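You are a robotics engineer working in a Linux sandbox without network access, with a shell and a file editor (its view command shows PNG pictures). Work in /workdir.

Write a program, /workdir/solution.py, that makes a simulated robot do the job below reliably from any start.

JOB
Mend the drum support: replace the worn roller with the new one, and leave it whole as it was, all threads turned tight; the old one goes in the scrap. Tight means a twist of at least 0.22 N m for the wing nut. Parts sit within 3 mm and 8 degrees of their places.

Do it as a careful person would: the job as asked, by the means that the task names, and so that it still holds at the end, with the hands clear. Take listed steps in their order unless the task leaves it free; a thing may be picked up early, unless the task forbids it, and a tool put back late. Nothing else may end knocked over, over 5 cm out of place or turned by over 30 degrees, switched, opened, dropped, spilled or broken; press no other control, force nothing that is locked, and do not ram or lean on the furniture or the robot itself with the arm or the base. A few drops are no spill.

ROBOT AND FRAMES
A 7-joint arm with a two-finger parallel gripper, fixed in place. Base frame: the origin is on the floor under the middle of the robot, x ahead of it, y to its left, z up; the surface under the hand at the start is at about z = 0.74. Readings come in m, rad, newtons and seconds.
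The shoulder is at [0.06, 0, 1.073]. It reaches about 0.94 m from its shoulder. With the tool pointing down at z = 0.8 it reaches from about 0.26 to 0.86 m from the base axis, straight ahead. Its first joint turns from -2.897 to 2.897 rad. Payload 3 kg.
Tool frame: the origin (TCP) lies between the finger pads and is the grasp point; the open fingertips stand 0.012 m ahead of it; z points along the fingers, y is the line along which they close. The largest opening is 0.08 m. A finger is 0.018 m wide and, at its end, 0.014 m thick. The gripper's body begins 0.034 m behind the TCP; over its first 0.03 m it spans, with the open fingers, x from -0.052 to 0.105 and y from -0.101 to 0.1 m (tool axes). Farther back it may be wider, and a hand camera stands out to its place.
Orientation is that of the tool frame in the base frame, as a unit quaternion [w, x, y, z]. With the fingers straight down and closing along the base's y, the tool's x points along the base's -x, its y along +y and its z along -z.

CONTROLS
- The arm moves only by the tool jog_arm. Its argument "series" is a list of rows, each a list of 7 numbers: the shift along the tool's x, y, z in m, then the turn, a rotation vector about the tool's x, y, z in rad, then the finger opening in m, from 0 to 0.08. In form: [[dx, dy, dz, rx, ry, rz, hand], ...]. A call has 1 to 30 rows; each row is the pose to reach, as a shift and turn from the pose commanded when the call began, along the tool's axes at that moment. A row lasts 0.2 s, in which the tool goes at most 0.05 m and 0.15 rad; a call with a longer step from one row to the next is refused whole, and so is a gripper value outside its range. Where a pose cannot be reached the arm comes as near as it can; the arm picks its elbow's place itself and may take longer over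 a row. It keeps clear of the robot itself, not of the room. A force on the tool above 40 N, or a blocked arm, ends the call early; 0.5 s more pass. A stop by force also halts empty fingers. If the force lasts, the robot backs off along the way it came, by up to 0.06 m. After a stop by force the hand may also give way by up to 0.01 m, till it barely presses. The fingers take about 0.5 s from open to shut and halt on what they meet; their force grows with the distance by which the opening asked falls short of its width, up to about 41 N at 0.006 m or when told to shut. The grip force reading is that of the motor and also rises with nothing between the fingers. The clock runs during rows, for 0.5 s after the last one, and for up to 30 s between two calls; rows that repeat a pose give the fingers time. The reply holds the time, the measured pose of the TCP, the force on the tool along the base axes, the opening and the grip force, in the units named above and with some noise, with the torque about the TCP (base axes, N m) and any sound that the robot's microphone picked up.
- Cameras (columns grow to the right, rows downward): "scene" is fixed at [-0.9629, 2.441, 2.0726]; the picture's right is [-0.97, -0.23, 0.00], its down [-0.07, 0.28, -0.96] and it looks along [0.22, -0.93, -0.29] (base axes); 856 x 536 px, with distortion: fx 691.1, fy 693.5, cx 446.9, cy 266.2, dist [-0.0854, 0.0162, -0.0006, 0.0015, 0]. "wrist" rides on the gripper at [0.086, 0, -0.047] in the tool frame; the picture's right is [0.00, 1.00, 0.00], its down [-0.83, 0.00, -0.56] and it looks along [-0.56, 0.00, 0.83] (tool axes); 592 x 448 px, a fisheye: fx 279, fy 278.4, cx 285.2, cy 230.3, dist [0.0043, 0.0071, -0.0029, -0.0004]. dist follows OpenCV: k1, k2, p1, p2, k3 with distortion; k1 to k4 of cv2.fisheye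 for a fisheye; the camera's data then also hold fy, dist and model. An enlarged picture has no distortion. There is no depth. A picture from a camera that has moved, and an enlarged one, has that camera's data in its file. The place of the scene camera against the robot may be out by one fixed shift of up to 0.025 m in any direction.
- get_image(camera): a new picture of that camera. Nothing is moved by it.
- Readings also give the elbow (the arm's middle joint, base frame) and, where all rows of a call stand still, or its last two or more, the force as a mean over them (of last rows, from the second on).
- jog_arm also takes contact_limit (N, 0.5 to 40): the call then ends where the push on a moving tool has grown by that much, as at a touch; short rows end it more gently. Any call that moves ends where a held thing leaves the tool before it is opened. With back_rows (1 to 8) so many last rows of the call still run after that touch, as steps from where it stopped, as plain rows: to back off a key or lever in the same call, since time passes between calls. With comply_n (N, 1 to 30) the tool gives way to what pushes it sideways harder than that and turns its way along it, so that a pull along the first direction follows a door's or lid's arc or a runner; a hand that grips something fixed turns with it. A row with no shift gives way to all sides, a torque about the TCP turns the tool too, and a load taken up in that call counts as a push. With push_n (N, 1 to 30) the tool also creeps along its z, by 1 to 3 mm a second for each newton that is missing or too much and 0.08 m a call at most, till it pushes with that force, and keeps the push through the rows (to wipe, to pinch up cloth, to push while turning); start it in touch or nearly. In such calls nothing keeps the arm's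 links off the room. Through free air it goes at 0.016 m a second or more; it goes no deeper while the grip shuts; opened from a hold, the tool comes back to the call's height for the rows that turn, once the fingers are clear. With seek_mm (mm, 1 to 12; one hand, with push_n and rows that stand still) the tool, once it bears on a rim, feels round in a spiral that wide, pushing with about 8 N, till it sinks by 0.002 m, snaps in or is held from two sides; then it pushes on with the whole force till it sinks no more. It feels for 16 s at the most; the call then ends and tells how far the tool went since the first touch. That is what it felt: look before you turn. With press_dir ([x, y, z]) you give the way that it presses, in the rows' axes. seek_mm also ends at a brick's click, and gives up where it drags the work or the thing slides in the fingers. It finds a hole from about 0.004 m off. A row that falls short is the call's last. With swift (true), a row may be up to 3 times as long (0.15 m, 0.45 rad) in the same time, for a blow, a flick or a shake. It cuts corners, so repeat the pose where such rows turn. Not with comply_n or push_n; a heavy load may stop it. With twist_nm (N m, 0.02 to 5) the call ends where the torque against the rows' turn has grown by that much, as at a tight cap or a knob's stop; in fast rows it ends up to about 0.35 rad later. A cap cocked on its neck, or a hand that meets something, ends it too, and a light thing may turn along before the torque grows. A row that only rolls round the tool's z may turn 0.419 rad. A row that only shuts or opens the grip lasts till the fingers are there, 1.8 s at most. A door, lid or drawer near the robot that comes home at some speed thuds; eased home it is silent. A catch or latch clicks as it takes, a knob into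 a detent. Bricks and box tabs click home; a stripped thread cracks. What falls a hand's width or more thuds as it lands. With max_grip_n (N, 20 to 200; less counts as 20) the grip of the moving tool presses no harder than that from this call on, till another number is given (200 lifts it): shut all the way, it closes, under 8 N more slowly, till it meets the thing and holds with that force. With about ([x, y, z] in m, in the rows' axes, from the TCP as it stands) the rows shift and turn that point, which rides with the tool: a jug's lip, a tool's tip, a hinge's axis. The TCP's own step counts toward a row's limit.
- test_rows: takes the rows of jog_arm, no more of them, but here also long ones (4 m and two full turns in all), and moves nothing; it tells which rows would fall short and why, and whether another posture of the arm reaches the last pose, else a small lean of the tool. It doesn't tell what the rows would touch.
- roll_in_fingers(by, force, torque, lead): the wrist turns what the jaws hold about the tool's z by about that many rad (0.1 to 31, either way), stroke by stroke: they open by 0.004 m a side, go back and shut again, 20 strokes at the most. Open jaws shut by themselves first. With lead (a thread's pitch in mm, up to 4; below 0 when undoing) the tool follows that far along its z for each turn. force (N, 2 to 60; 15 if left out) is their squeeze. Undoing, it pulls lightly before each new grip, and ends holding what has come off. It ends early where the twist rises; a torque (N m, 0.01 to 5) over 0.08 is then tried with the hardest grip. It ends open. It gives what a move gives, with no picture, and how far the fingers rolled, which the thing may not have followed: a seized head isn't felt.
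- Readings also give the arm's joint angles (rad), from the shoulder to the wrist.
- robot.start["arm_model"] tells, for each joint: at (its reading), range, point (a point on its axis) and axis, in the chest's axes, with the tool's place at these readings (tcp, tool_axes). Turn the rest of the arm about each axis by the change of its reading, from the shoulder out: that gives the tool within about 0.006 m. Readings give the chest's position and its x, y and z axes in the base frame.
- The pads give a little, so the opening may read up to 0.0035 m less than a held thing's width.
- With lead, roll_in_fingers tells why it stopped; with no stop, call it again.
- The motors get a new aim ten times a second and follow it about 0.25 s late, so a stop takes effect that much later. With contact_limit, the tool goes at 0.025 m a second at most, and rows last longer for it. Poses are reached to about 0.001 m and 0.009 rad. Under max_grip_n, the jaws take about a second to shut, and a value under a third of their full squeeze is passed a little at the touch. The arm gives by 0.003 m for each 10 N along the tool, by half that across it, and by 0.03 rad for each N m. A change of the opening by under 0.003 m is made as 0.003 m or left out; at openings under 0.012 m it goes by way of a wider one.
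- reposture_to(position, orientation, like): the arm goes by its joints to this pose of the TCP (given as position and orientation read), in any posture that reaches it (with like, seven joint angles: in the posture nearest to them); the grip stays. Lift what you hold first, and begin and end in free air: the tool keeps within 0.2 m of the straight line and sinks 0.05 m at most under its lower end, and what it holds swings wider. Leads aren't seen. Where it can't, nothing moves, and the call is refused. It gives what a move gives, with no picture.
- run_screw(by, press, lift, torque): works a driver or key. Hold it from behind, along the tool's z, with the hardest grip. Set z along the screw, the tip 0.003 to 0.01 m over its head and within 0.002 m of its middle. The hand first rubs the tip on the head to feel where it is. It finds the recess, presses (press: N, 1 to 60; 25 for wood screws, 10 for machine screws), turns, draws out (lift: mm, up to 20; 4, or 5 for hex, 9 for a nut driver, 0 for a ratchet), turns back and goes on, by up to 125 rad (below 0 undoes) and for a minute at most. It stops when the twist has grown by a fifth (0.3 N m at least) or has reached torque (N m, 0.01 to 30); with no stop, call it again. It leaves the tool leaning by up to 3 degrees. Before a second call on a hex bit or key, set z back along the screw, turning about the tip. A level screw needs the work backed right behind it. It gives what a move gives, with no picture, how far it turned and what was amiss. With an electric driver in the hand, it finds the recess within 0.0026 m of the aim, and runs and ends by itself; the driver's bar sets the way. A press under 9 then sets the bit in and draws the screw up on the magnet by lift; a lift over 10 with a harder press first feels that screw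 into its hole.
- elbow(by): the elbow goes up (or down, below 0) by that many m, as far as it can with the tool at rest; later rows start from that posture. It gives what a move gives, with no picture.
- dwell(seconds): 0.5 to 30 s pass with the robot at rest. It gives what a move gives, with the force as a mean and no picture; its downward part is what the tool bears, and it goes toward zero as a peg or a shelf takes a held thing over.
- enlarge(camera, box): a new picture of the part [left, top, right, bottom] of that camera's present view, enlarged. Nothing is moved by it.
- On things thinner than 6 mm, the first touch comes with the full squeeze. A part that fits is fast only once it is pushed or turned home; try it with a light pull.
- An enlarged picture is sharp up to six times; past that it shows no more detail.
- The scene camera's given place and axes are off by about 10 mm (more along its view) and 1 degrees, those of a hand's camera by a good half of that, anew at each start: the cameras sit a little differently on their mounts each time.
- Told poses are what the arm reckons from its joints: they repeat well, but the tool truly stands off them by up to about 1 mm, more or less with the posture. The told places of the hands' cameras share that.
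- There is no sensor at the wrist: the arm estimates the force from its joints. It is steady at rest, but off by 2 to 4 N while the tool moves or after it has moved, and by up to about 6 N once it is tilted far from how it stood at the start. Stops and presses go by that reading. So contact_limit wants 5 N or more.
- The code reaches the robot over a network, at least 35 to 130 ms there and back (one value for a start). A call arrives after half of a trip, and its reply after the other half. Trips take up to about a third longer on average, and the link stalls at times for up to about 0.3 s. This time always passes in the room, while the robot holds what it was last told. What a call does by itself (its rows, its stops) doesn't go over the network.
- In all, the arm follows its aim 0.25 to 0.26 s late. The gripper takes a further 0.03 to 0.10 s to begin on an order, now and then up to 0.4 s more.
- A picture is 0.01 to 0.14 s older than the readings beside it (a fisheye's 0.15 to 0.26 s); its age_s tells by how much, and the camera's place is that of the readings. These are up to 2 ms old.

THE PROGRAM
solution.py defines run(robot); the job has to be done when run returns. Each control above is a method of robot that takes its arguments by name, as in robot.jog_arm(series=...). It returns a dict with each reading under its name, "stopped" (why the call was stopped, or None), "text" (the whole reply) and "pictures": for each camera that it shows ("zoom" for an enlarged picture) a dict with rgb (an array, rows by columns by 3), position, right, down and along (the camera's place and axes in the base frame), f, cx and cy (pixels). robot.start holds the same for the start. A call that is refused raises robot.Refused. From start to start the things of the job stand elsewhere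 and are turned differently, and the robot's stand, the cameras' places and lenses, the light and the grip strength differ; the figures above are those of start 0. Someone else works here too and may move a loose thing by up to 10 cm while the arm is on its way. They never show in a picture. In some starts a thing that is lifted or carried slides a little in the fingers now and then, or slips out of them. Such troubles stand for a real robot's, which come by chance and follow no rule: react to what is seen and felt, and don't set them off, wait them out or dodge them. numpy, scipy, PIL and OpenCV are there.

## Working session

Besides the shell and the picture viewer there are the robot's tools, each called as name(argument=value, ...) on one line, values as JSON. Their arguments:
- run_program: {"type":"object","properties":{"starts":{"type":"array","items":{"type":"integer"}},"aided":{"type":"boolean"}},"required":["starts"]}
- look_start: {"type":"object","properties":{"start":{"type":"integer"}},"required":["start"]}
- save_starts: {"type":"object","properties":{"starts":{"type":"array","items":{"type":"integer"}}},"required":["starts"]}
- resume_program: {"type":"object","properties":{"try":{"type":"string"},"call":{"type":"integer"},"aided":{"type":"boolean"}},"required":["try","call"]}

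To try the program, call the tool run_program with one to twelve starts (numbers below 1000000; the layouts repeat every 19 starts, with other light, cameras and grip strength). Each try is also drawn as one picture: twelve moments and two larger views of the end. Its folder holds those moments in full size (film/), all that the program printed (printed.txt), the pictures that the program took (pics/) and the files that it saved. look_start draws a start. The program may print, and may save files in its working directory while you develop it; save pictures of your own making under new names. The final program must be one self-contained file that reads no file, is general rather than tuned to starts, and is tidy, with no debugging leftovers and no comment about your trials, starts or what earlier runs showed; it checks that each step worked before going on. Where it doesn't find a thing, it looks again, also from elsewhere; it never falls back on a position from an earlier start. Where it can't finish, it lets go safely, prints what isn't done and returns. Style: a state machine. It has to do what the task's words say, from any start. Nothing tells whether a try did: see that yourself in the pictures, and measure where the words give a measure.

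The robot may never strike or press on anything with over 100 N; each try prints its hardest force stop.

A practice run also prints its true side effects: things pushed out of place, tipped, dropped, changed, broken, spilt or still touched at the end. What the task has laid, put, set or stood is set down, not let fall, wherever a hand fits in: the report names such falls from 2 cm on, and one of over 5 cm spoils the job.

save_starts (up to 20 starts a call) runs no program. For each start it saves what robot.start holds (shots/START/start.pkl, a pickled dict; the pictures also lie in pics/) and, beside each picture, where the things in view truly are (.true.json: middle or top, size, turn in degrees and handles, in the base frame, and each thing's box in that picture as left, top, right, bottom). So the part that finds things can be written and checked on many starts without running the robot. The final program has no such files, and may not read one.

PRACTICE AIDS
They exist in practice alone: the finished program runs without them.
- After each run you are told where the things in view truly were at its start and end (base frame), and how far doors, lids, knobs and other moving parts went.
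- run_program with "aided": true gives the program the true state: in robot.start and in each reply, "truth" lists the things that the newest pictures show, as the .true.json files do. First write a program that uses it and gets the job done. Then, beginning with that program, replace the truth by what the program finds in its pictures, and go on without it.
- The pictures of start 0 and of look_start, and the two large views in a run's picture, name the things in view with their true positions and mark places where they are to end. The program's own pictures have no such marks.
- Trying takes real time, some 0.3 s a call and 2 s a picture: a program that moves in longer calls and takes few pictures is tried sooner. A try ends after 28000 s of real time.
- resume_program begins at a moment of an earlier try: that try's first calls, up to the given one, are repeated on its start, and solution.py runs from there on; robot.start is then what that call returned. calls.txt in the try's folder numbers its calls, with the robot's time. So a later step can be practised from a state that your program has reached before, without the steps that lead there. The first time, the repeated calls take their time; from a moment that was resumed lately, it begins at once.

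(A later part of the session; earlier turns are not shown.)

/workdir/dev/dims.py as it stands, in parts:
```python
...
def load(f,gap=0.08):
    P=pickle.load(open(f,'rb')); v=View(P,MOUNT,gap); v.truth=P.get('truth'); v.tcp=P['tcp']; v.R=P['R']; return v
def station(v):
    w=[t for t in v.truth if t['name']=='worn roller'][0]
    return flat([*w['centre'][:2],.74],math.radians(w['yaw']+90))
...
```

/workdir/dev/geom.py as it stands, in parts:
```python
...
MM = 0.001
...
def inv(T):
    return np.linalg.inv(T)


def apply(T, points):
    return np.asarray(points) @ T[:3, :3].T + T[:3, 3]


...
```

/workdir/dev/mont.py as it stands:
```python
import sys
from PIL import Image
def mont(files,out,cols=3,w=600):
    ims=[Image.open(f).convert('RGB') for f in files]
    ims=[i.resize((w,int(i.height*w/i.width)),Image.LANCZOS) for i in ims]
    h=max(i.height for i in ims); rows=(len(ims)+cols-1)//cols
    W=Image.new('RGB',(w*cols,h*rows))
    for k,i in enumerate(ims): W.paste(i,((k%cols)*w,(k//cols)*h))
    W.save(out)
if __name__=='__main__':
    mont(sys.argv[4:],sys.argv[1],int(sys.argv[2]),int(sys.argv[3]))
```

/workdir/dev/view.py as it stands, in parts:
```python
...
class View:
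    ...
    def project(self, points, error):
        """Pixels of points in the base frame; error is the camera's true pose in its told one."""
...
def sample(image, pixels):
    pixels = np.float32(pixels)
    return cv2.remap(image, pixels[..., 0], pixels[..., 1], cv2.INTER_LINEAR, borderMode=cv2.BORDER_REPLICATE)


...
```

```bash
cd /workdir; cat dev/base.py; cat dev/aided.py
```

```text
import math, pickle
import numpy as np, cv2
from scipy.spatial.transform import Rotation as Rot

def quat_R(q):
    return Rot.from_quat([q[1], q[2], q[3], q[0]]).as_matrix()

def down(yaw, pitch=0.0):
    """Tool pointing down, its -x along the heading yaw; pitch turns it about its y."""
    R0 = np.array([[-1, 0, 0], [0, 1, 0], [0, 0, -1.0]])
    return Rot.from_euler('z', yaw).as_matrix() @ R0 @ Rot.from_euler('y', pitch).as_matrix()

class Arm:
    def __init__(s, robot):
        s.r = robot; s.take(robot.start); s.hand = min(0.08, s.last['finger_gap']); s.n = 0
        s.cp, s.cR = s.p.copy(), s.R.copy()
    def take(s, rep):
        s.last = rep; s.p = np.array(rep['position']); s.R = quat_R(rep['orientation']); return rep
    def go(s, p=None, R=None, hand=None, step=0.04, hold=0, **kw):
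        p = s.cp if p is None else np.array(p, float); R = s.cR if R is None else R
        if hand is not None: s.hand = hand
        while True:
            d = s.cR.T @ (p - s.cp); w = Rot.from_matrix(s.cR.T @ R).as_rotvec()
            n = max(1, math.ceil(np.linalg.norm(d)/step), math.ceil(np.linalg.norm(w)/0.14))
            m = min(n, 30-hold)
            rows = [[*map(float, d*k/n), *map(float, w*k/n), float(s.hand)] for k in range(1, m+1)]
            rows += [rows[-1]]*hold
            rep = s.take(s.r.jog_arm(series=rows, **kw))
            if rep['stopped'] or 'out of reach' in rep['text']:
                if 'out of reach' in rep['text']: print('REACH',p.round(3))
                s.cp, s.cR = s.p.copy(), s.R.copy(); return rep
            s.cp = s.cp + s.cR @ d*m/n; s.cR = s.cR @ Rot.from_rotvec(w*m/n).as_matrix()
            if m == n:
                if np.linalg.norm(d)>0.02 and np.linalg.norm(s.p-s.cp)<0.003: s.cp=s.cp+0.4*(s.p-s.cp)
                return rep
    def pic(s, name, box=None):
        rep = s.r.get_image(camera='wrist') if box is None else s.r.enlarge(camera='wrist', box=box)
        P = list(rep['pictures'].values())[0]
        pickle.dump(dict(P, tcp=s.p, R=s.R, truth=rep.get('truth')), open(f'{name}.pkl', 'wb'))
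        cv2.imwrite(f'{name}.png', P['rgb'][..., ::-1])
        return rep

def lookat(a, target, yaw, elev, dist):
    pitch = -(math.atan2(.826,.564) - elev)
    R = down(yaw, pitch)
    al = R @ np.array([-.564, 0, .826])
    cam = np.array(target) - al*dist
    return a.go(cam - R @ np.array([.086, 0, -.047]), R)

def brief(r):
    q=r['orientation']; R=quat_R(q)
    extra=[l for l in r['text'].split('\n') if not l.split(':')[0] in ('time_s','position','orientation','force','wrist_torque','finger_gap','gripper_force','joint angles','elbow','chest position','chest axes','joints allow a turn about the tool\'s z of')]
    return f"t{r['time_s']} p{r['position']} yaw{math.degrees(math.atan2(-R[1,0],-R[0,0])):.1f} F{r['force']} T{r['wrist_torque']} gap{r['finger_gap']} gf{r['gripper_force']} j7 {r['joint angles'][6]} {extra}"
def tr(r, name, near):
    T=[t for t in (r.get('truth') or []) if t['name']==name]
    if not T: return None
    t=min(T,key=lambda t: np.linalg.norm(np.array(t['centre'][:2])-near[:2]))
    return (t['centre'],t['yaw'],t['tilt'])
def sync(a, r):
    a.take(r); a.cp,a.cR=a.p.copy(),a.R.copy(); return r

def settle(a, p, R, tol=0.0002, n=4, verbose=False):
    p=np.array(p,float)
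    for k in range(n):
        e=p-a.p; w=Rot.from_matrix(R@a.R.T).as_rotvec()
        if verbose: print('   settle',k,(e*1000).round(1),np.degrees(w).round(2))
        if np.linalg.norm(e)<tol and np.linalg.norm(w)<0.004: break
        a.go(a.cp+e, Rot.from_rotvec(w).as_matrix()@a.cR)
def spin(a, ang, dz, hand, rate=0.4, **kw):
    n=math.ceil(abs(ang)/rate)
    rows=[[0,0,-dz*k/n,0,0,-ang*k/n,hand] for k in range(1,n+1)]
    r=a.take(a.r.jog_arm(series=rows,**kw)); a.hand=hand
    if r['stopped']: a.cp,a.cR=a.p.copy(),a.R.copy()
    else: a.cp=a.cp+a.cR@np.array([0,0,-dz]); a.cR=a.cR@Rot.from_euler('z',-ang).as_matrix()
    return r

def over(a, target, yaw, height, back=0.03):
    """tool vertical, camera `back` before the target, `height` above it"""
    R=down(yaw); cam=np.array(target)+[0,0,height]+back*R[:,0]
    p=cam-R@np.array([.086,0,-.047]); r=np.hypot(*p[:2])
    if r>0.83: p[:2]*=0.83/r
    return a.go(p,R)
class Log:
    def __init__(s, robot): s.r=robot; s.start=robot.start; s.Refused=robot.Refused; s.T={}; s.held=None; s.rel=None; s.n=0; s.upd(robot.start)
    def upd(s, rep):
        s.truth=rep.get('truth') or []
    def __getattr__(s, name):
        def f(**kw):
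            rep=getattr(s.r,name)(**kw); s.n+=1; s.upd(rep)
            if rep['stopped'] and not any(k in rep['stopped'] for k in('changed by as much','torque grew','it sank')): print('  !',s.n,rep['time_s'],rep['position'],rep['stopped'][:60])
            if s.held and 'position' in rep:
                p=np.array(rep['position']); R=quat_R(rep['orientation']); t=s.get(s.held,p)
                if t:
                    rel=R.T@(np.array(t['centre'])-p)*1000
                    if s.rel is None or np.abs(rel-s.rel[0]).max()>1.6 or abs(t['tilt']-s.rel[1])>1:
                        if s.rel is not None and rep['finger_gap']>0.004: print('   slid',s.n,s.held,(rel-s.rel[0]).round(1),'tilt',t['tilt'],'z',p[2])
                        s.rel=(rel,t['tilt'])
            return rep
        return f
    def get(s,name,near):
        T=[t for t in s.truth if t['name']==name]
        return min(T,key=lambda t: np.linalg.norm(np.array(t['centre'][:2])-near[:2])) if T else None

def Z(z): return np.array([0,0,z])
def run(robot):
    L=Log(robot); a=Arm(L); cnt=[0]
    def pic(name,box=None):
        cnt[0]+=1; return a.pic(f'{cnt[0]:02d}_{name}',box)
    def zoom(name,pt,half):
        P=L.start['pictures']['wrist']; R0=quat_R(L.start['orientation'])
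        Rc=R0.T@np.array([P['right'],P['down'],P['along']]).T; tc=R0.T@(P['position']-np.array(L.start['position']))
        q=Rc.T@(a.R.T@(np.array(pt)-a.p)-tc); th=math.atan2(math.hypot(q[0],q[1]),q[2]); c=np.array([P['cx'],P['cy']])+P['f']*th*q[:2]/math.hypot(q[0],q[1])
        h=max(50,P['f']*half/np.linalg.norm(q))
        return pic(name,[int(max(0,c[0]-h)),int(max(0,c[1]-h)),int(min(592,c[0]+h)),int(min(448,c[1]+h))])
    H=math.radians(22)
    a.go([0.55*math.cos(H),0.55*math.sin(H),1.08],down(H,-0.3)); pic('over')
    w=L.get('worn roller',a.p); S=np.array([*w['centre'][:2],0]); Y=math.radians(w['yaw']+90)
    u=np.array([math.cos(Y),math.sin(Y),0]); v=np.array([-u[1],u[0],0])
    over(a,S+0.08*v-0.03*u+Z(.76),Y,0.30,0.10); pic('mid'); zoom('midz',S+0.08*v+Z(.76),0.17)
    new=[t for t in L.truth if t['name']=='roller' and t['centre'][2]<0.76][0]; N=np.array(new['centre'])
    tray=np.array(L.get('scrap tray',S)['centre']) if L.get('scrap tray',S) else S+0.36*v
    for k,(dy,h,b) in enumerate([(0,0.17,0.07),(90,0.15,0.02),(90,0.11,0.13),(0,0.11,0.13),(-90,0.15,0.02),(-90,0.11,0.10)]):
        over(a,S+0.015*u+Z(.79),Y+math.radians(dy),h,b); zoom(f'cal{k}',S+0.015*u+Z(.79),0.06)
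    pic('fingers',[110,230,460,448])
    spots=[S+uu*u+vv*v for uu in(-0.13,-0.2) for vv in (0.0,0.09,-0.09,0.18,-0.18)]
    spots=[s for s in spots if np.linalg.norm(s[:2]-N[:2])>0.09][:3]
    def grab(name):
        r=a.go(hand=0.0); L.held=name; L.rel=None; return r['finger_gap']>0.004
    def let(h): L.held=None; a.go(hand=h)
    def setdown(name,spot,zgrip,h):
        a.go([a.cp[0],a.cp[1],zgrip+0.075]); zoom('held',a.p+Z(-0.008),0.045)
        a.go(spot+Z(zgrip+0.075)); a.go(spot+Z(zgrip+0.01))
        if a.last['finger_gap']<0.004: print('LOST',name); L.held=None; a.go(spot+Z(0.95),hand=0.08); pic('lost'); print([(t['centre'],t['yaw'],t['tilt']) for t in L.truth if t['name']==name], 'S',S); return False
        r=a.go(spot+Z(zgrip-0.008),contact_limit=6,step=0.004); let(h); a.go(spot+Z(0.87)); return True
    # nut
    a.go(S+Z(0.88),down(Y-math.pi/2),hand=0.05); a.go(S+Z(0.8145),step=0.02)
    for k in range(16):
        a.go(hand=0.0); r=spin(a,math.pi,0.0005,0.0)
        if k>=10:
            p0=a.cp.copy(); z0=a.p[2]; a.go(p0+Z(0.004))
            if a.p[2]-z0>0.0025: break
            a.go(p0)
        a.go(hand=0.05); spin(a,-math.pi,0,0.05)
    print('nut strokes',k+1,'grip',r['gripper_force']); L.held='wing nut'; L.rel=None
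    if not setdown('wing nut',spots[0],0.7615,0.04): return
    a.go(S+0.025*u+Z(0.87),down(Y),hand=0.045); zoom('brace_on',S+0.025*u+Z(.793),0.05); a.go(S+0.025*u+Z(0.8025),step=0.02); grab('shaft brace')
    if not setdown('shaft brace',spots[1],0.7525,0.045): return
    yc=Y-math.radians(30); d=np.array([-math.sin(yc),math.cos(yc),0]); C=S-0.003*d
    a.go(C+Z(0.87),down(yc),hand=0.045); zoom('clip_on',S+0.015*u+Z(.785),0.05); a.go(C+Z(0.790),step=0.02); grab('triangle clip'); a.go(a.cp+Z(0.02),step=0.002)
    if not setdown('triangle clip',spots[2],0.754,0.045): return
    a.go(S+Z(0.87),down(Y),hand=0.076); zoom('worn_on',S+0.015*u+Z(.785),0.05); a.go(S+Z(0.777),step=0.02); grab('worn roller')
    a.go(S+Z(0.85),step=0.02); zoom('held',a.p+Z(-0.008),0.045); a.go(S+Z(0.87)); a.go(S+0.33*v+Z(0.87)); pic('tray')
    t=L.get('scrap tray',S); T=np.array([*t['centre'][:2],0])
    if np.linalg.norm((T-tray)[:2])>0.005: print('tray moved',T-tray)
    if not setdown('worn roller',T,0.769,0.076): return
    def fetch(name,near,z,h,yawf,off=0):
        near=np.array([*near[:2],0])
        a.go([a.cp[0],a.cp[1],0.9]); over(a,near+Z(.75),Y,0.22,0.05); pic('find')
        t=L.get(name,near); P=np.array([*t['centre'][:2],0])
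        if np.linalg.norm(P-near)>0.006: print('fetch',name,'moved',(P-near).round(3),t['yaw'],t['tilt'])
        over(a,P+Z(.75),Y,0.17,0.02); zoom('fine',P+Z(.75),0.05)
        for k in range(3):
            t=L.get(name,P); P=np.array([*t['centre'][:2],0]); y,o=yawf(math.radians(t['yaw']+90))
            a.go(P+o+Z(0.86),down(y),hand=h); a.go(P+o+Z(z+0.035)); zoom('hover',P+Z(.75),0.05)
            t2=L.get(name,P)
            if np.linalg.norm(np.array(t2['centre'][:2])-P[:2])<0.002: break
            print('   moved at hover',t2); a.go(P+o+Z(0.86))
        a.go(P+o+Z(z),step=0.005); ok=grab(name); a.go(P+o+Z(z+0.085))
        if not ok: print('MISSED',name,L.get(name,P))
        return ok
    def insert(name,P,y,z0,z1,push):
        a.go(P+Z(z0+0.015),down(y)); a.go(P+Z(z0)); zoom('ins',a.p+Z(-0.015),0.05)
        if a.last['finger_gap']<0.004: print('LOST',name); L.held=None; a.go(P+Z(0.95),hand=0.08); pic('lost'); print([(t['centre'],t['yaw'],t['tilt']) for t in L.truth if t['name']==name], 'S',S); return False
        r=a.go(P+Z(z1-0.004),contact_limit=6,step=0.004); print('touch',name,round(a.p[2]-z1,4),end=' ')
        for k in range(3):
            if a.p[2]-z1<0.002: break
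            r=sync(a,L.jog_arm(series=[[0,0,0,0,0,0,0]]*10,push_n=10,seek_mm=3)); print('seek',round(a.p[2]-z1,4),end=' ')
        return True
    yr=Y
    if np.dot(N-S,u)>0.03: yr=Y+math.radians(60)
    if not fetch('roller',N,0.765,0.078,lambda y:(yr,0)): return
    if not insert('roller',S,Y,0.838,0.777,10): return
    let(0.076); a.go(S+Z(0.87))
    def cy(y):
        d=np.array([-math.sin(y-math.radians(30)),math.cos(y-math.radians(30)),0]); return y-math.radians(30), -0.003*d-0.003*np.array([math.cos(y),math.sin(y),0])
    if not fetch('triangle clip',spots[2],0.754,0.045,cy): return
    if not insert('triangle clip',C,yc,0.826,0.7915,10): return
    r=sync(a,L.jog_arm(series=[[0,0,0,0,0,0,0]]*12,push_n=28)); print('press','snap' in r['text'],end=' ')
    a.go(a.p+Z(0.001)); let(0.045); a.go(S+Z(0.87))
    if not fetch('shaft brace',spots[1],0.7535,0.045,lambda y:(y,0)): return
    if not insert('shaft brace',S+0.025*u,Y,0.826,0.8035,10): return
    let(0.045); a.go(S+Z(0.87))
    if not fetch('wing nut',spots[0],0.7615,0.04,lambda y:((y-Y)%math.pi+Y if (y-Y)%math.pi<0 else Y+((y-Y+math.pi/2)%math.pi),0)): return
    if not insert('wing nut',S,Y+math.radians(60),0.835,0.8205,6): return
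    a.go(a.cp-Z(0.002)); L.held=None
    y0=tr(a.last,'wing nut',S)
    for k in range(14):
        left=math.pi; R0=a.cR.copy(); done=False
        while left>0.05:
            r=spin(a,-left,-0.0005*left/math.pi,0.0,rate=0.2,twist_nm=0.45)
            if not r['stopped']: break
            left=math.pi-np.linalg.norm(Rot.from_matrix(R0.T@a.R).as_rotvec())
            if tr(r,'wing nut',S)[0][2]<0.8055 and k>=10: done=True; break
            print('falsestop',k,end=' ')
        if done: break
        a.go(hand=0.05); spin(a,math.pi,0,0.05); a.go([S[0],S[1],0.8205-0.0005*(k+1)],R0); a.go(hand=0)
    print('\ntight',k,y0[1],tr(r,'wing nut',S),end=' ')
    for j in range(6):
        r=spin(a,-0.07,0,0.0); print(r['wrist_torque'][2],tr(r,'wing nut',S)[1],end='; ')
    a.go(hand=0.05); a.go(S+Z(0.9)); zoom('end',S+0.015*u+Z(.785),0.06)
```

```bash
cd /workdir; ls runs/011_start4 runs/011_start4/* | head -80; cat dev/t1.py; cat shots/4/*.true.json | head -60; ls shots/4 shots/4/*
```

```text
runs/011_start4/01_over.pkl
runs/011_start4/01_over.png
runs/011_start4/02_mid.pkl
runs/011_start4/02_mid.png
runs/011_start4/03_midz.pkl
runs/011_start4/03_midz.png
runs/011_start4/04_cal0.pkl
runs/011_start4/04_cal0.png
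runs/011_start4/05_cal1.pkl
runs/011_start4/05_cal1.png
runs/011_start4/06_cal2.pkl
runs/011_start4/06_cal2.png
runs/011_start4/07_cal3.pkl
runs/011_start4/07_cal3.png
runs/011_start4/08_cal4.pkl
runs/011_start4/08_cal4.png
runs/011_start4/09_cal5.pkl
runs/011_start4/09_cal5.png
runs/011_start4/10_fingers.pkl
runs/011_start4/10_fingers.png
runs/011_start4/11_held.pkl
runs/011_start4/11_held.png
runs/011_start4/12_brace_on.pkl
runs/011_start4/12_brace_on.png
runs/011_start4/13_held.pkl
runs/011_start4/13_held.png
runs/011_start4/14_clip_on.pkl
runs/011_start4/14_clip_on.png
runs/011_start4/15_held.pkl
runs/011_start4/15_held.png
runs/011_start4/16_worn_on.pkl
runs/011_start4/16_worn_on.png
runs/011_start4/17_held.pkl
runs/011_start4/17_held.png
runs/011_start4/18_tray.pkl
runs/011_start4/18_tray.png
runs/011_start4/19_held.pkl
runs/011_start4/19_held.png
runs/011_start4/20_find.pkl
runs/011_start4/20_find.png
runs/011_start4/21_fine.pkl
runs/011_start4/21_fine.png
runs/011_start4/22_hover.pkl
runs/011_start4/22_hover.png
runs/011_start4/23_hover.pkl
runs/011_start4/23_hover.png
runs/011_start4/24_ins.pkl
runs/011_start4/24_ins.png
runs/011_start4/25_find.pkl
runs/011_start4/25_find.png
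runs/011_start4/26_fine.pkl
runs/011_start4/26_fine.png
runs/011_start4/27_hover.pkl
runs/011_start4/27_hover.png
runs/011_start4/28_ins.pkl
runs/011_start4/28_ins.png
runs/011_start4/29_find.pkl
runs/011_start4/29_find.png
runs/011_start4/30_fine.pkl
runs/011_start4/30_fine.png
runs/011_start4/31_hover.pkl
runs/011_start4/31_hover.png
runs/011_start4/32_ins.pkl
runs/011_start4/32_ins.png
runs/011_start4/33_find.pkl
runs/011_start4/33_find.png
runs/011_start4/34_fine.pkl
runs/011_start4/34_fine.png
runs/011_start4/35_hover.pkl
runs/011_start4/35_hover.png
runs/011_start4/36_ins.pkl
runs/011_start4/36_ins.png
runs/011_start4/37_end.pkl
runs/011_start4/37_end.png
runs/011_start4/calls.txt
runs/011_start4/film.png
runs/011_start4/printed.txt
runs/011_start4/solution.py

runs/011_start4:
exec(open('/workdir/dev/dims.py').read())
import time
SH=shapes(D0)
for run in sorted(glob.glob('runs/011_*')):
    V=[load(f) for f in sorted(glob.glob(run+'/*_cal?.pkl'))]; S0=station(V[0])
    def layout(x,view):
        return pose(x[:3],x[3:6]),stack(SH,shifted(S0,x[6:9])@pose(turn=(0,0,x[9]))),[]
    t=time.time(); x,q=fit(V,layout,[.005]*3+[.01]*3+[.001]*3+[.01],(10,8,6,4,2.5,1.5,.8,.5))
    print(run[5:],(x[:3]*1000).round(1),np.degrees(x[3:6]).round(2),(x[6:9]*1000).round(2),np.degrees(x[9]).round(2),q.round(2),round(time.time()-t,1),[round(v.grain,3) for v in V[:2]])
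    if run.endswith('start2'):
        ims=[cv2.resize(draw(v,*layout(x,v)[:2]),(592,592)) for v in V]
        cv2.imwrite('pics/m.png',np.vstack([np.hstack(ims[:3]),np.hstack(ims[3:])]))
shots/4/start.pkl

shots/4:
pics
start.pkl

shots/4/pics:
000_scene.json
000_scene.png
000_scene.true.json
000_wrist.json
000_wrist.png
000_wrist.true.jsoncat: 'shots/4/*.true.json': No such file or directory
```

```bash
cd /workdir; python3 dev/mont.py /tmp/m1.png 3 592 runs/011_start{2,3,4,5,8,13}/01_over.png; python3 dev/mont.py /tmp/m2.png 5 380 runs/011_start4/[0-9]*.png
```

```text
(no output)
```

View /tmp/m1.png

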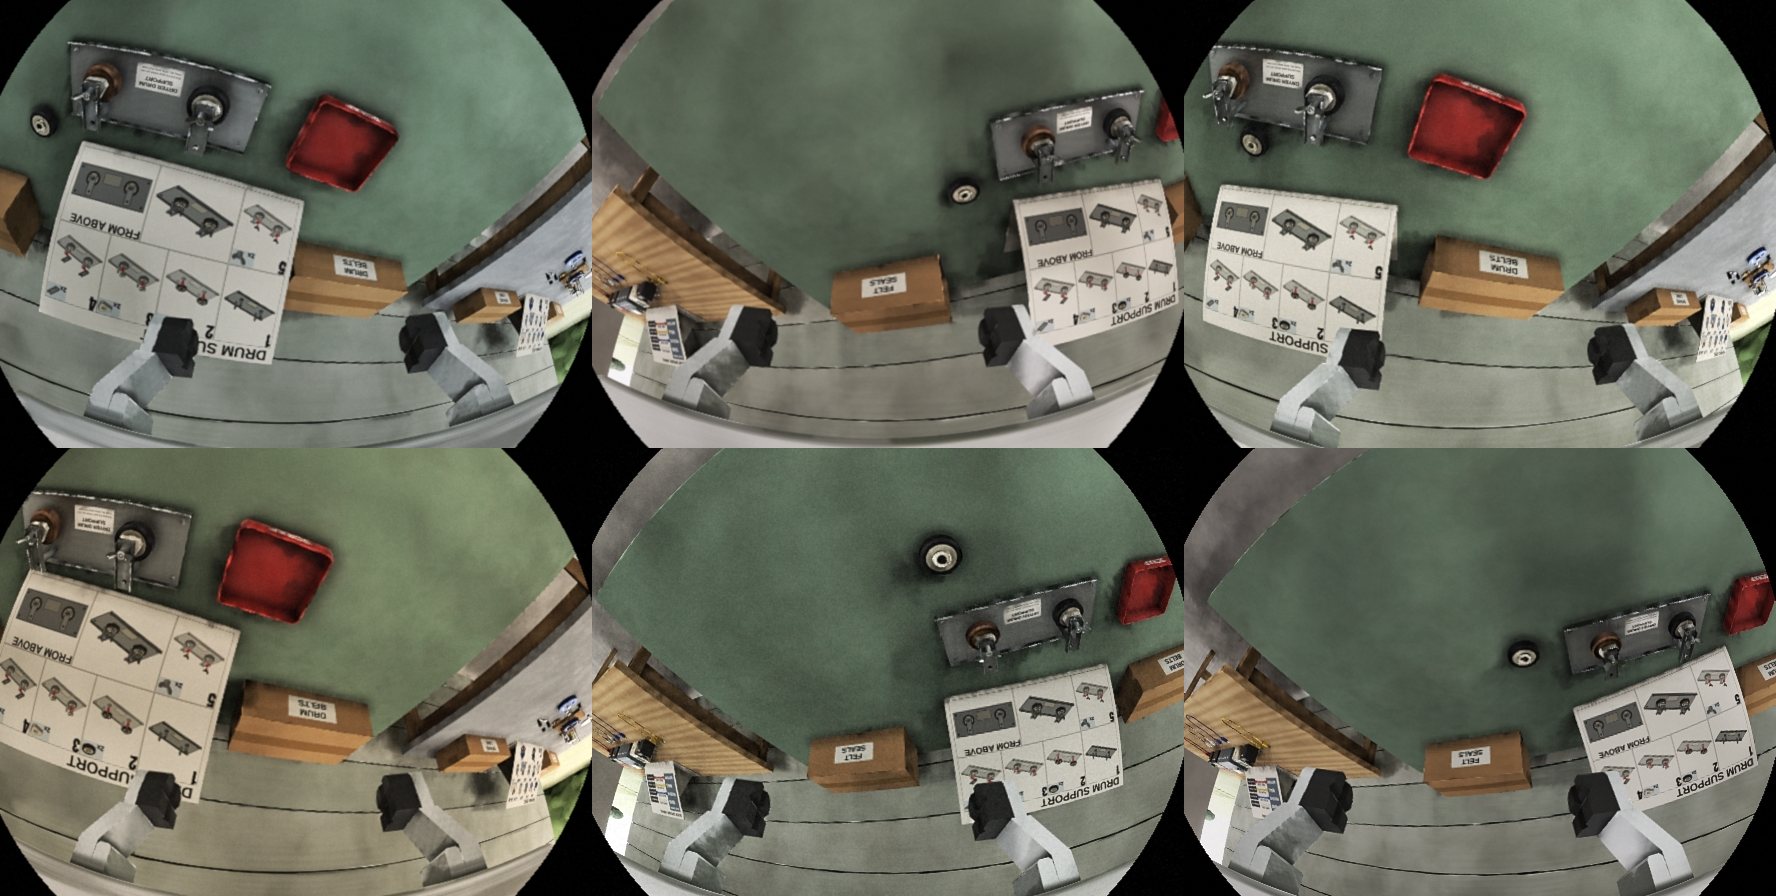

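View /tmp/m2.png

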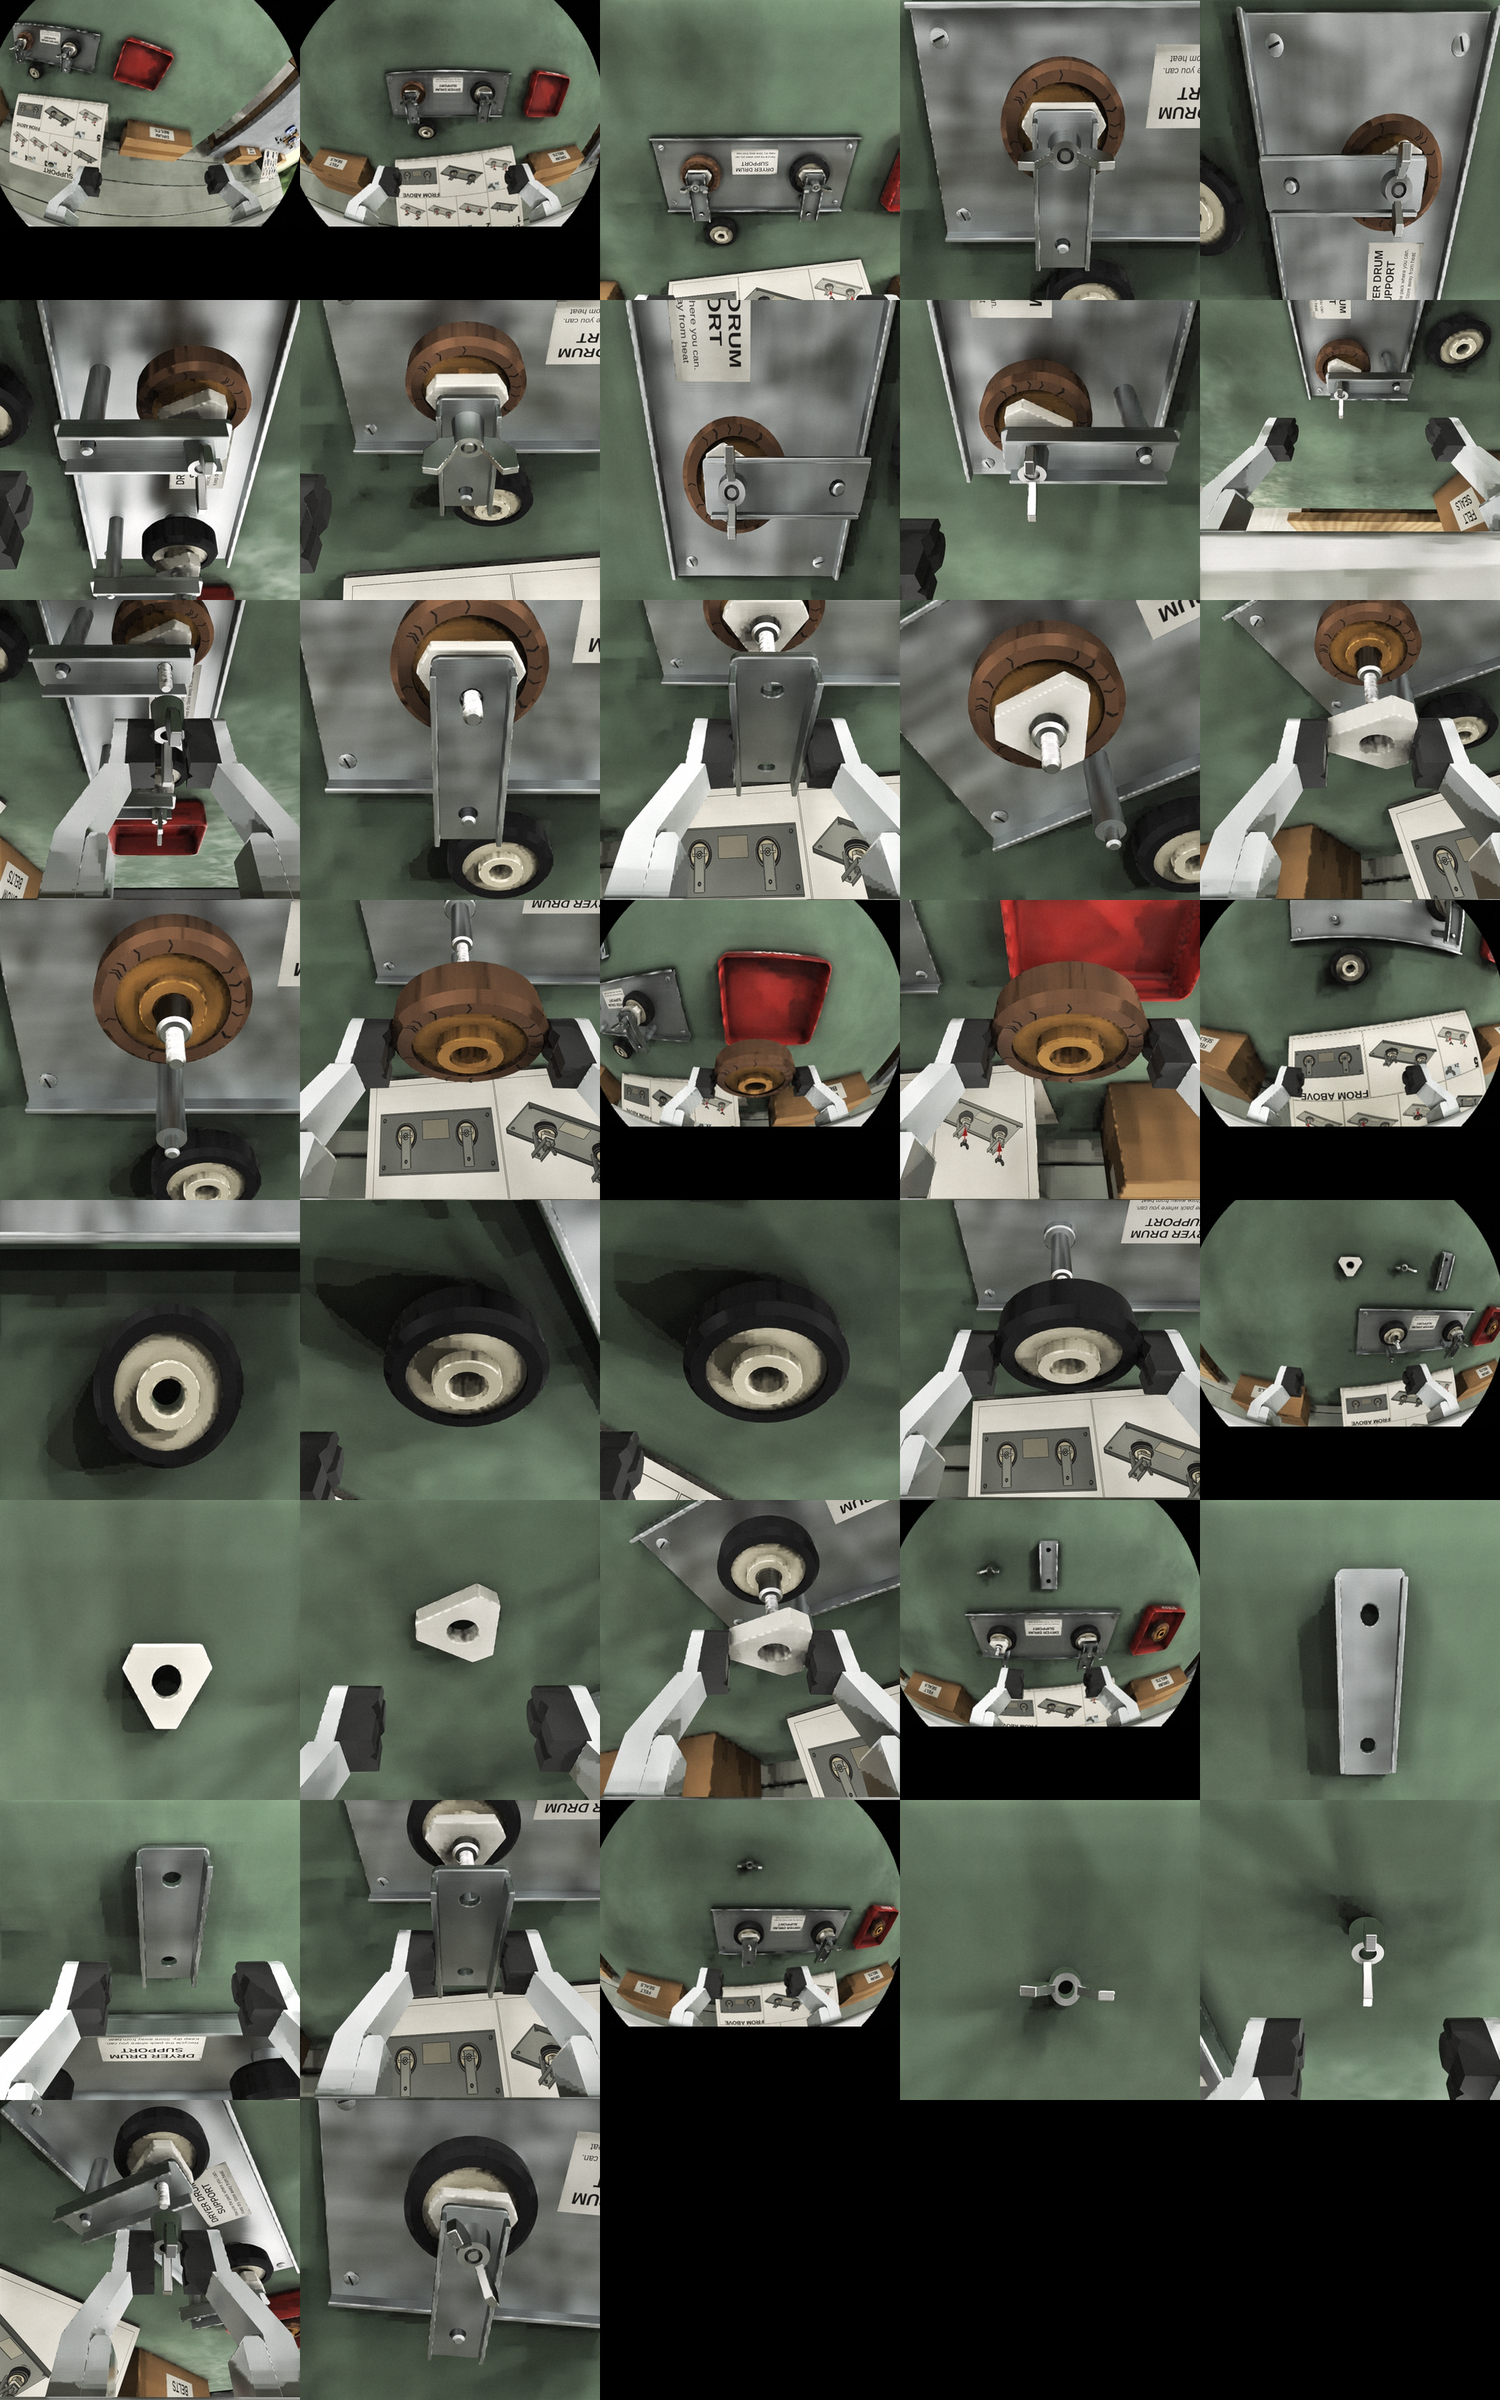

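```bash
cd /workdir; python3 -c "
import json
for t in json.load(open('shots/4/pics/000_scene.true.json')): print(t)
" | cut -c1-300 | head -30
```

```text
time_s
things
```

```bash
cd /workdir; python3 -c "
import json,glob,math,numpy as np
for t in json.load(open('shots/4/pics/000_scene.true.json'))['things']: print({k:v for k,v in t.items() if k not in('box',)})
" | cut -c1-260 | head -30; cat dev/t2.py | head -40; python3 -c "
import pickle;e=pickle.load(open('dev/err.pkl','rb'));print(type(e), list(e)[:3] if isinstance(e,dict) else len(e))"
```

```text
{'name': 'roller', 'centre': [0.61, 0.03, 0.764], 'size': [0.058, 0.058, 0.024], 'yaw': -90.0, 'tilt': 0, 'foot_top_z': [0.752, 0.776]}
{'name': 'shaft brace', 'centre': [0.635, 0.03, 0.795], 'size': [0.026, 0.078, 0.01], 'yaw': -90.0, 'tilt': 0, 'foot_top_z': [0.79, 0.8]}
{'name': 'roller', 'centre': [0.73, -0.11, 0.752], 'size': [0.058, 0.058, 0.024], 'yaw': -65.0, 'tilt': 0, 'foot_top_z': [0.74, 0.764]}
{'name': 'shaft brace', 'centre': [0.635, -0.13, 0.795], 'size': [0.026, 0.078, 0.01], 'yaw': -90.0, 'tilt': 0, 'foot_top_z': [0.79, 0.8]}
{'name': 'triangle clip', 'centre': [0.613, 0.03, 0.78], 'size': [0.037, 0.032, 0.008], 'yaw': -90.0, 'tilt': 0, 'foot_top_z': [0.776, 0.784]}
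{'name': 'wing nut', 'centre': [0.61, 0.03, 0.805], 'size': [0.036, 0.014, 0.024], 'yaw': -90.0, 'tilt': 0, 'foot_top_z': [0.793, 0.817]}
{'name': 'triangle clip', 'centre': [0.613, -0.13, 0.78], 'size': [0.037, 0.032, 0.008], 'yaw': -90.0, 'tilt': 0, 'foot_top_z': [0.776, 0.784]}
{'name': 'wing nut', 'centre': [0.61, -0.13, 0.805], 'size': [0.036, 0.014, 0.024], 'yaw': -90.0, 'tilt': 0, 'foot_top_z': [0.793, 0.817]}
{'name': 'worn roller', 'centre': [0.61, -0.13, 0.764], 'size': [0.058, 0.058, 0.024], 'yaw': -90.0, 'tilt': 0, 'foot_top_z': [0.752, 0.776]}
{'name': 'scrap', 'top': [0.61, 0.23, 0.744], 'size': [0.12, 0.12], 'yaw': -90.0}
exec(open('/workdir/dev/dims.py').read())
from scipy.spatial import cKDTree
NAMES={'wing nut':('nut',.012),'shaft brace':('brace',.005),'triangle clip':('clip',.004),'roller':('roller',.012)}
def truepose(t):
    k,h=NAMES[t['name']]; T=flat([*t['centre'][:2],t['centre'][2]-h],math.radians(t['yaw']+90))
    if k=='clip': T=T@pose((-.003,0,0))
    return k,T
SH=shapes(D0); data=[]; ERR={}
for run in sorted(glob.glob('runs/011_*')):
    V=[load(f) for f in sorted(glob.glob(run+'/*_cal?.pkl'))]; S0=station(V[0])
    lay=lambda x,view:(pose(x[:3],x[3:6]),stack(SH,shifted(S0,x[6:9])@pose(turn=(0,0,x[9]))),[])
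    x,q=fit(V,lay,[.005]*3+[.01]*3+[.001]*3+[.01],(10,8,6,4,2.5,1.5,.8,.5)); err=pose(x[:3],x[3:6]); ERR[run]=err
    keys=['nut','brace','clip','roller','posts']
    for v in V: data.append([v,err,[(k,T) for k,(s,T) in zip(keys,stack(SH,S0))],S0@pose((0,0,.05)),True])
    for f in sorted(glob.glob(run+'/*_fine.pkl')+glob.glob(run+'/*_hover.pkl')):
        v=load(f); T=[t for t in v.truth if t['name'] in NAMES and t['centre'][2]<.755]
        T=[t for t in T if np.linalg.norm(v.project(t['centre'],err)[0]-296)<90]
        if T: k,P=truepose(T[0]); data.append([v,err,[(k,P)],P,False])
    for f in glob.glob(run+'/*_clip_on.pkl'):
        data.append([load(f),err,[(k,T) for k,(s,T) in zip(keys,stack(SH,S0))][2:],S0@pose((0,0,.05)),True])
pickle.dump(ERR,open('dev/err.pkl','wb'))
D=dict(D0); free=[k for k in D if k not in('bl','hh')]
for it in range(6):
    SH=shapes(D); dP={}
    for k in free:
        S2=shapes({**D,k:D[k]+0.004})
        dP[k]={n:(lambda d:d*(np.linalg.norm(d,axis=1,keepdims=True)<3e-5)/0.004)(S2[n].points[cKDTree(S2[n].points).query(SH[n].points)[1]]-SH[n].points) for n in SH}
    H=np.eye(len(free))*5; g=np.zeros(len(free)); Q=[]
    for d in data:
        v,err,items,C,worn=d
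        mv=lambda x:C@pose(x[:3],x[3:6])@inv(C)
        lay=lambda x,view:(err,[(SH[k],mv(x)@T) for k,T in items],[])
        x,q=fit([v],lay,[.002]*3+[.01]*3,(2.5,1.5,.8,.5) if it==0 else (.8,.5)); d[2]=items=[(k,mv(x)@T) for k,T in items]; Q.append(q.mean())
        tg=[(SH[k],T) for k,T in items]; eye=(v.told@err)[:3,3]; J=[];r=[];w=[]
        for k,T in items:
            if worn and k=='roller': continue
            i=visible(SH[k],T,eye,tg); P=apply(T,SH[k].points[i]); px=v.project(P,err)
            ok=v.inside(px,5); i,P,px=i[ok],P[ok],px[ok]
            if len(i)<5: continue
            n=unit(v.project(P+SH[k].tangents[i]@T[:3,:3].T*1e-4,err)-px)[:,::-1]*[1,-1]; sc=v.focal[0]*MM/np.linalg.norm(P.mean(0)-eye)
<class 'dict'> ['runs/011_start13', 'runs/011_start2', 'runs/011_start3']
```

```bash
cd /workdir; cat > /tmp/o.py <<'E'
exec(open('/workdir/dev/dims.py').read())
ERR=pickle.load(open('dev/err.pkl','rb'))
def ortho(v,err,S,z,u0,u1,v0,v1,res):
    U,V=np.meshgrid(np.arange(u0,u1,res),np.arange(v0,v1,res),indexing='ij')
    P=apply(S,np.c_[U.ravel(),V.ravel(),np.full(U.size,z)]*MM)
    im=sample(v.rgb,v.project(P,err).reshape(*U.shape,2))[...,::-1].copy()
    for a in range(int(u0/10)*10,int(u1),10): 
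        y=int((a-u0)/res); cv2.line(im,(0,y),(8,y),(0,255,255)); cv2.putText(im,str(a),(10,y+4),0,.35,(0,255,255))
    for a in range(int(v0/10)*10,int(v1),10):
        x=int((a-v0)/res); cv2.line(im,(x,0),(x,8),(0,255,255)); cv2.putText(im,str(a),(x-8,20),0,.35,(0,255,255))
    return im
r='runs/011_start2'; v=load(r+'/03_midz.pkl'); S=station(v)
print(apply(inv(S),v.told[:3,3]))
a=ortho(v,ERR[r],S,3.4,-80,100,-80,240,.25)
v=load(glob.glob(r+'/*tray.pkl')[0]); v2=load(r+'/01_over.pkl')
b=np.hstack([ortho(v,ERR[r],S,28,-90,90,280,440,.25),ortho(v2,ERR[r],S,28,-90,90,280,440,.25)])
print(apply(inv(S),v.told[:3,3]),apply(inv(S),v2.told[:3,3]))
cv2.imwrite('/tmp/o.png',np.vstack([a,b]))
E
python3 /tmp/o.py; python3 dev/mont.py /tmp/m1.png 2 856 runs/011_start{4,13}/film.png >/dev/null 2>&1; ls runs/011_start4/film* runs/003_start0 | head -30
```

```text
[-0.1313  0.0783  0.3204]
[-0.0863  0.3305  0.177 ] [-0.19    0.2001  0.3592]
runs/011_start4/film.png

runs/003_start0:
b0.pkl
b0.png
b1.pkl
b1.png
b2.pkl
b2.png
b3.pkl
b3.png
calls.txt
film
film.png
pics
printed.txt
solution.py

runs/011_start4/film:
00_0s.png
01_22s.png
02_40s.png
03_65s.png
04_84s.png
05_108s.png
06_127s.png
07_160s.png
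08_193s.png
09_240s.png
10_283s.png
```

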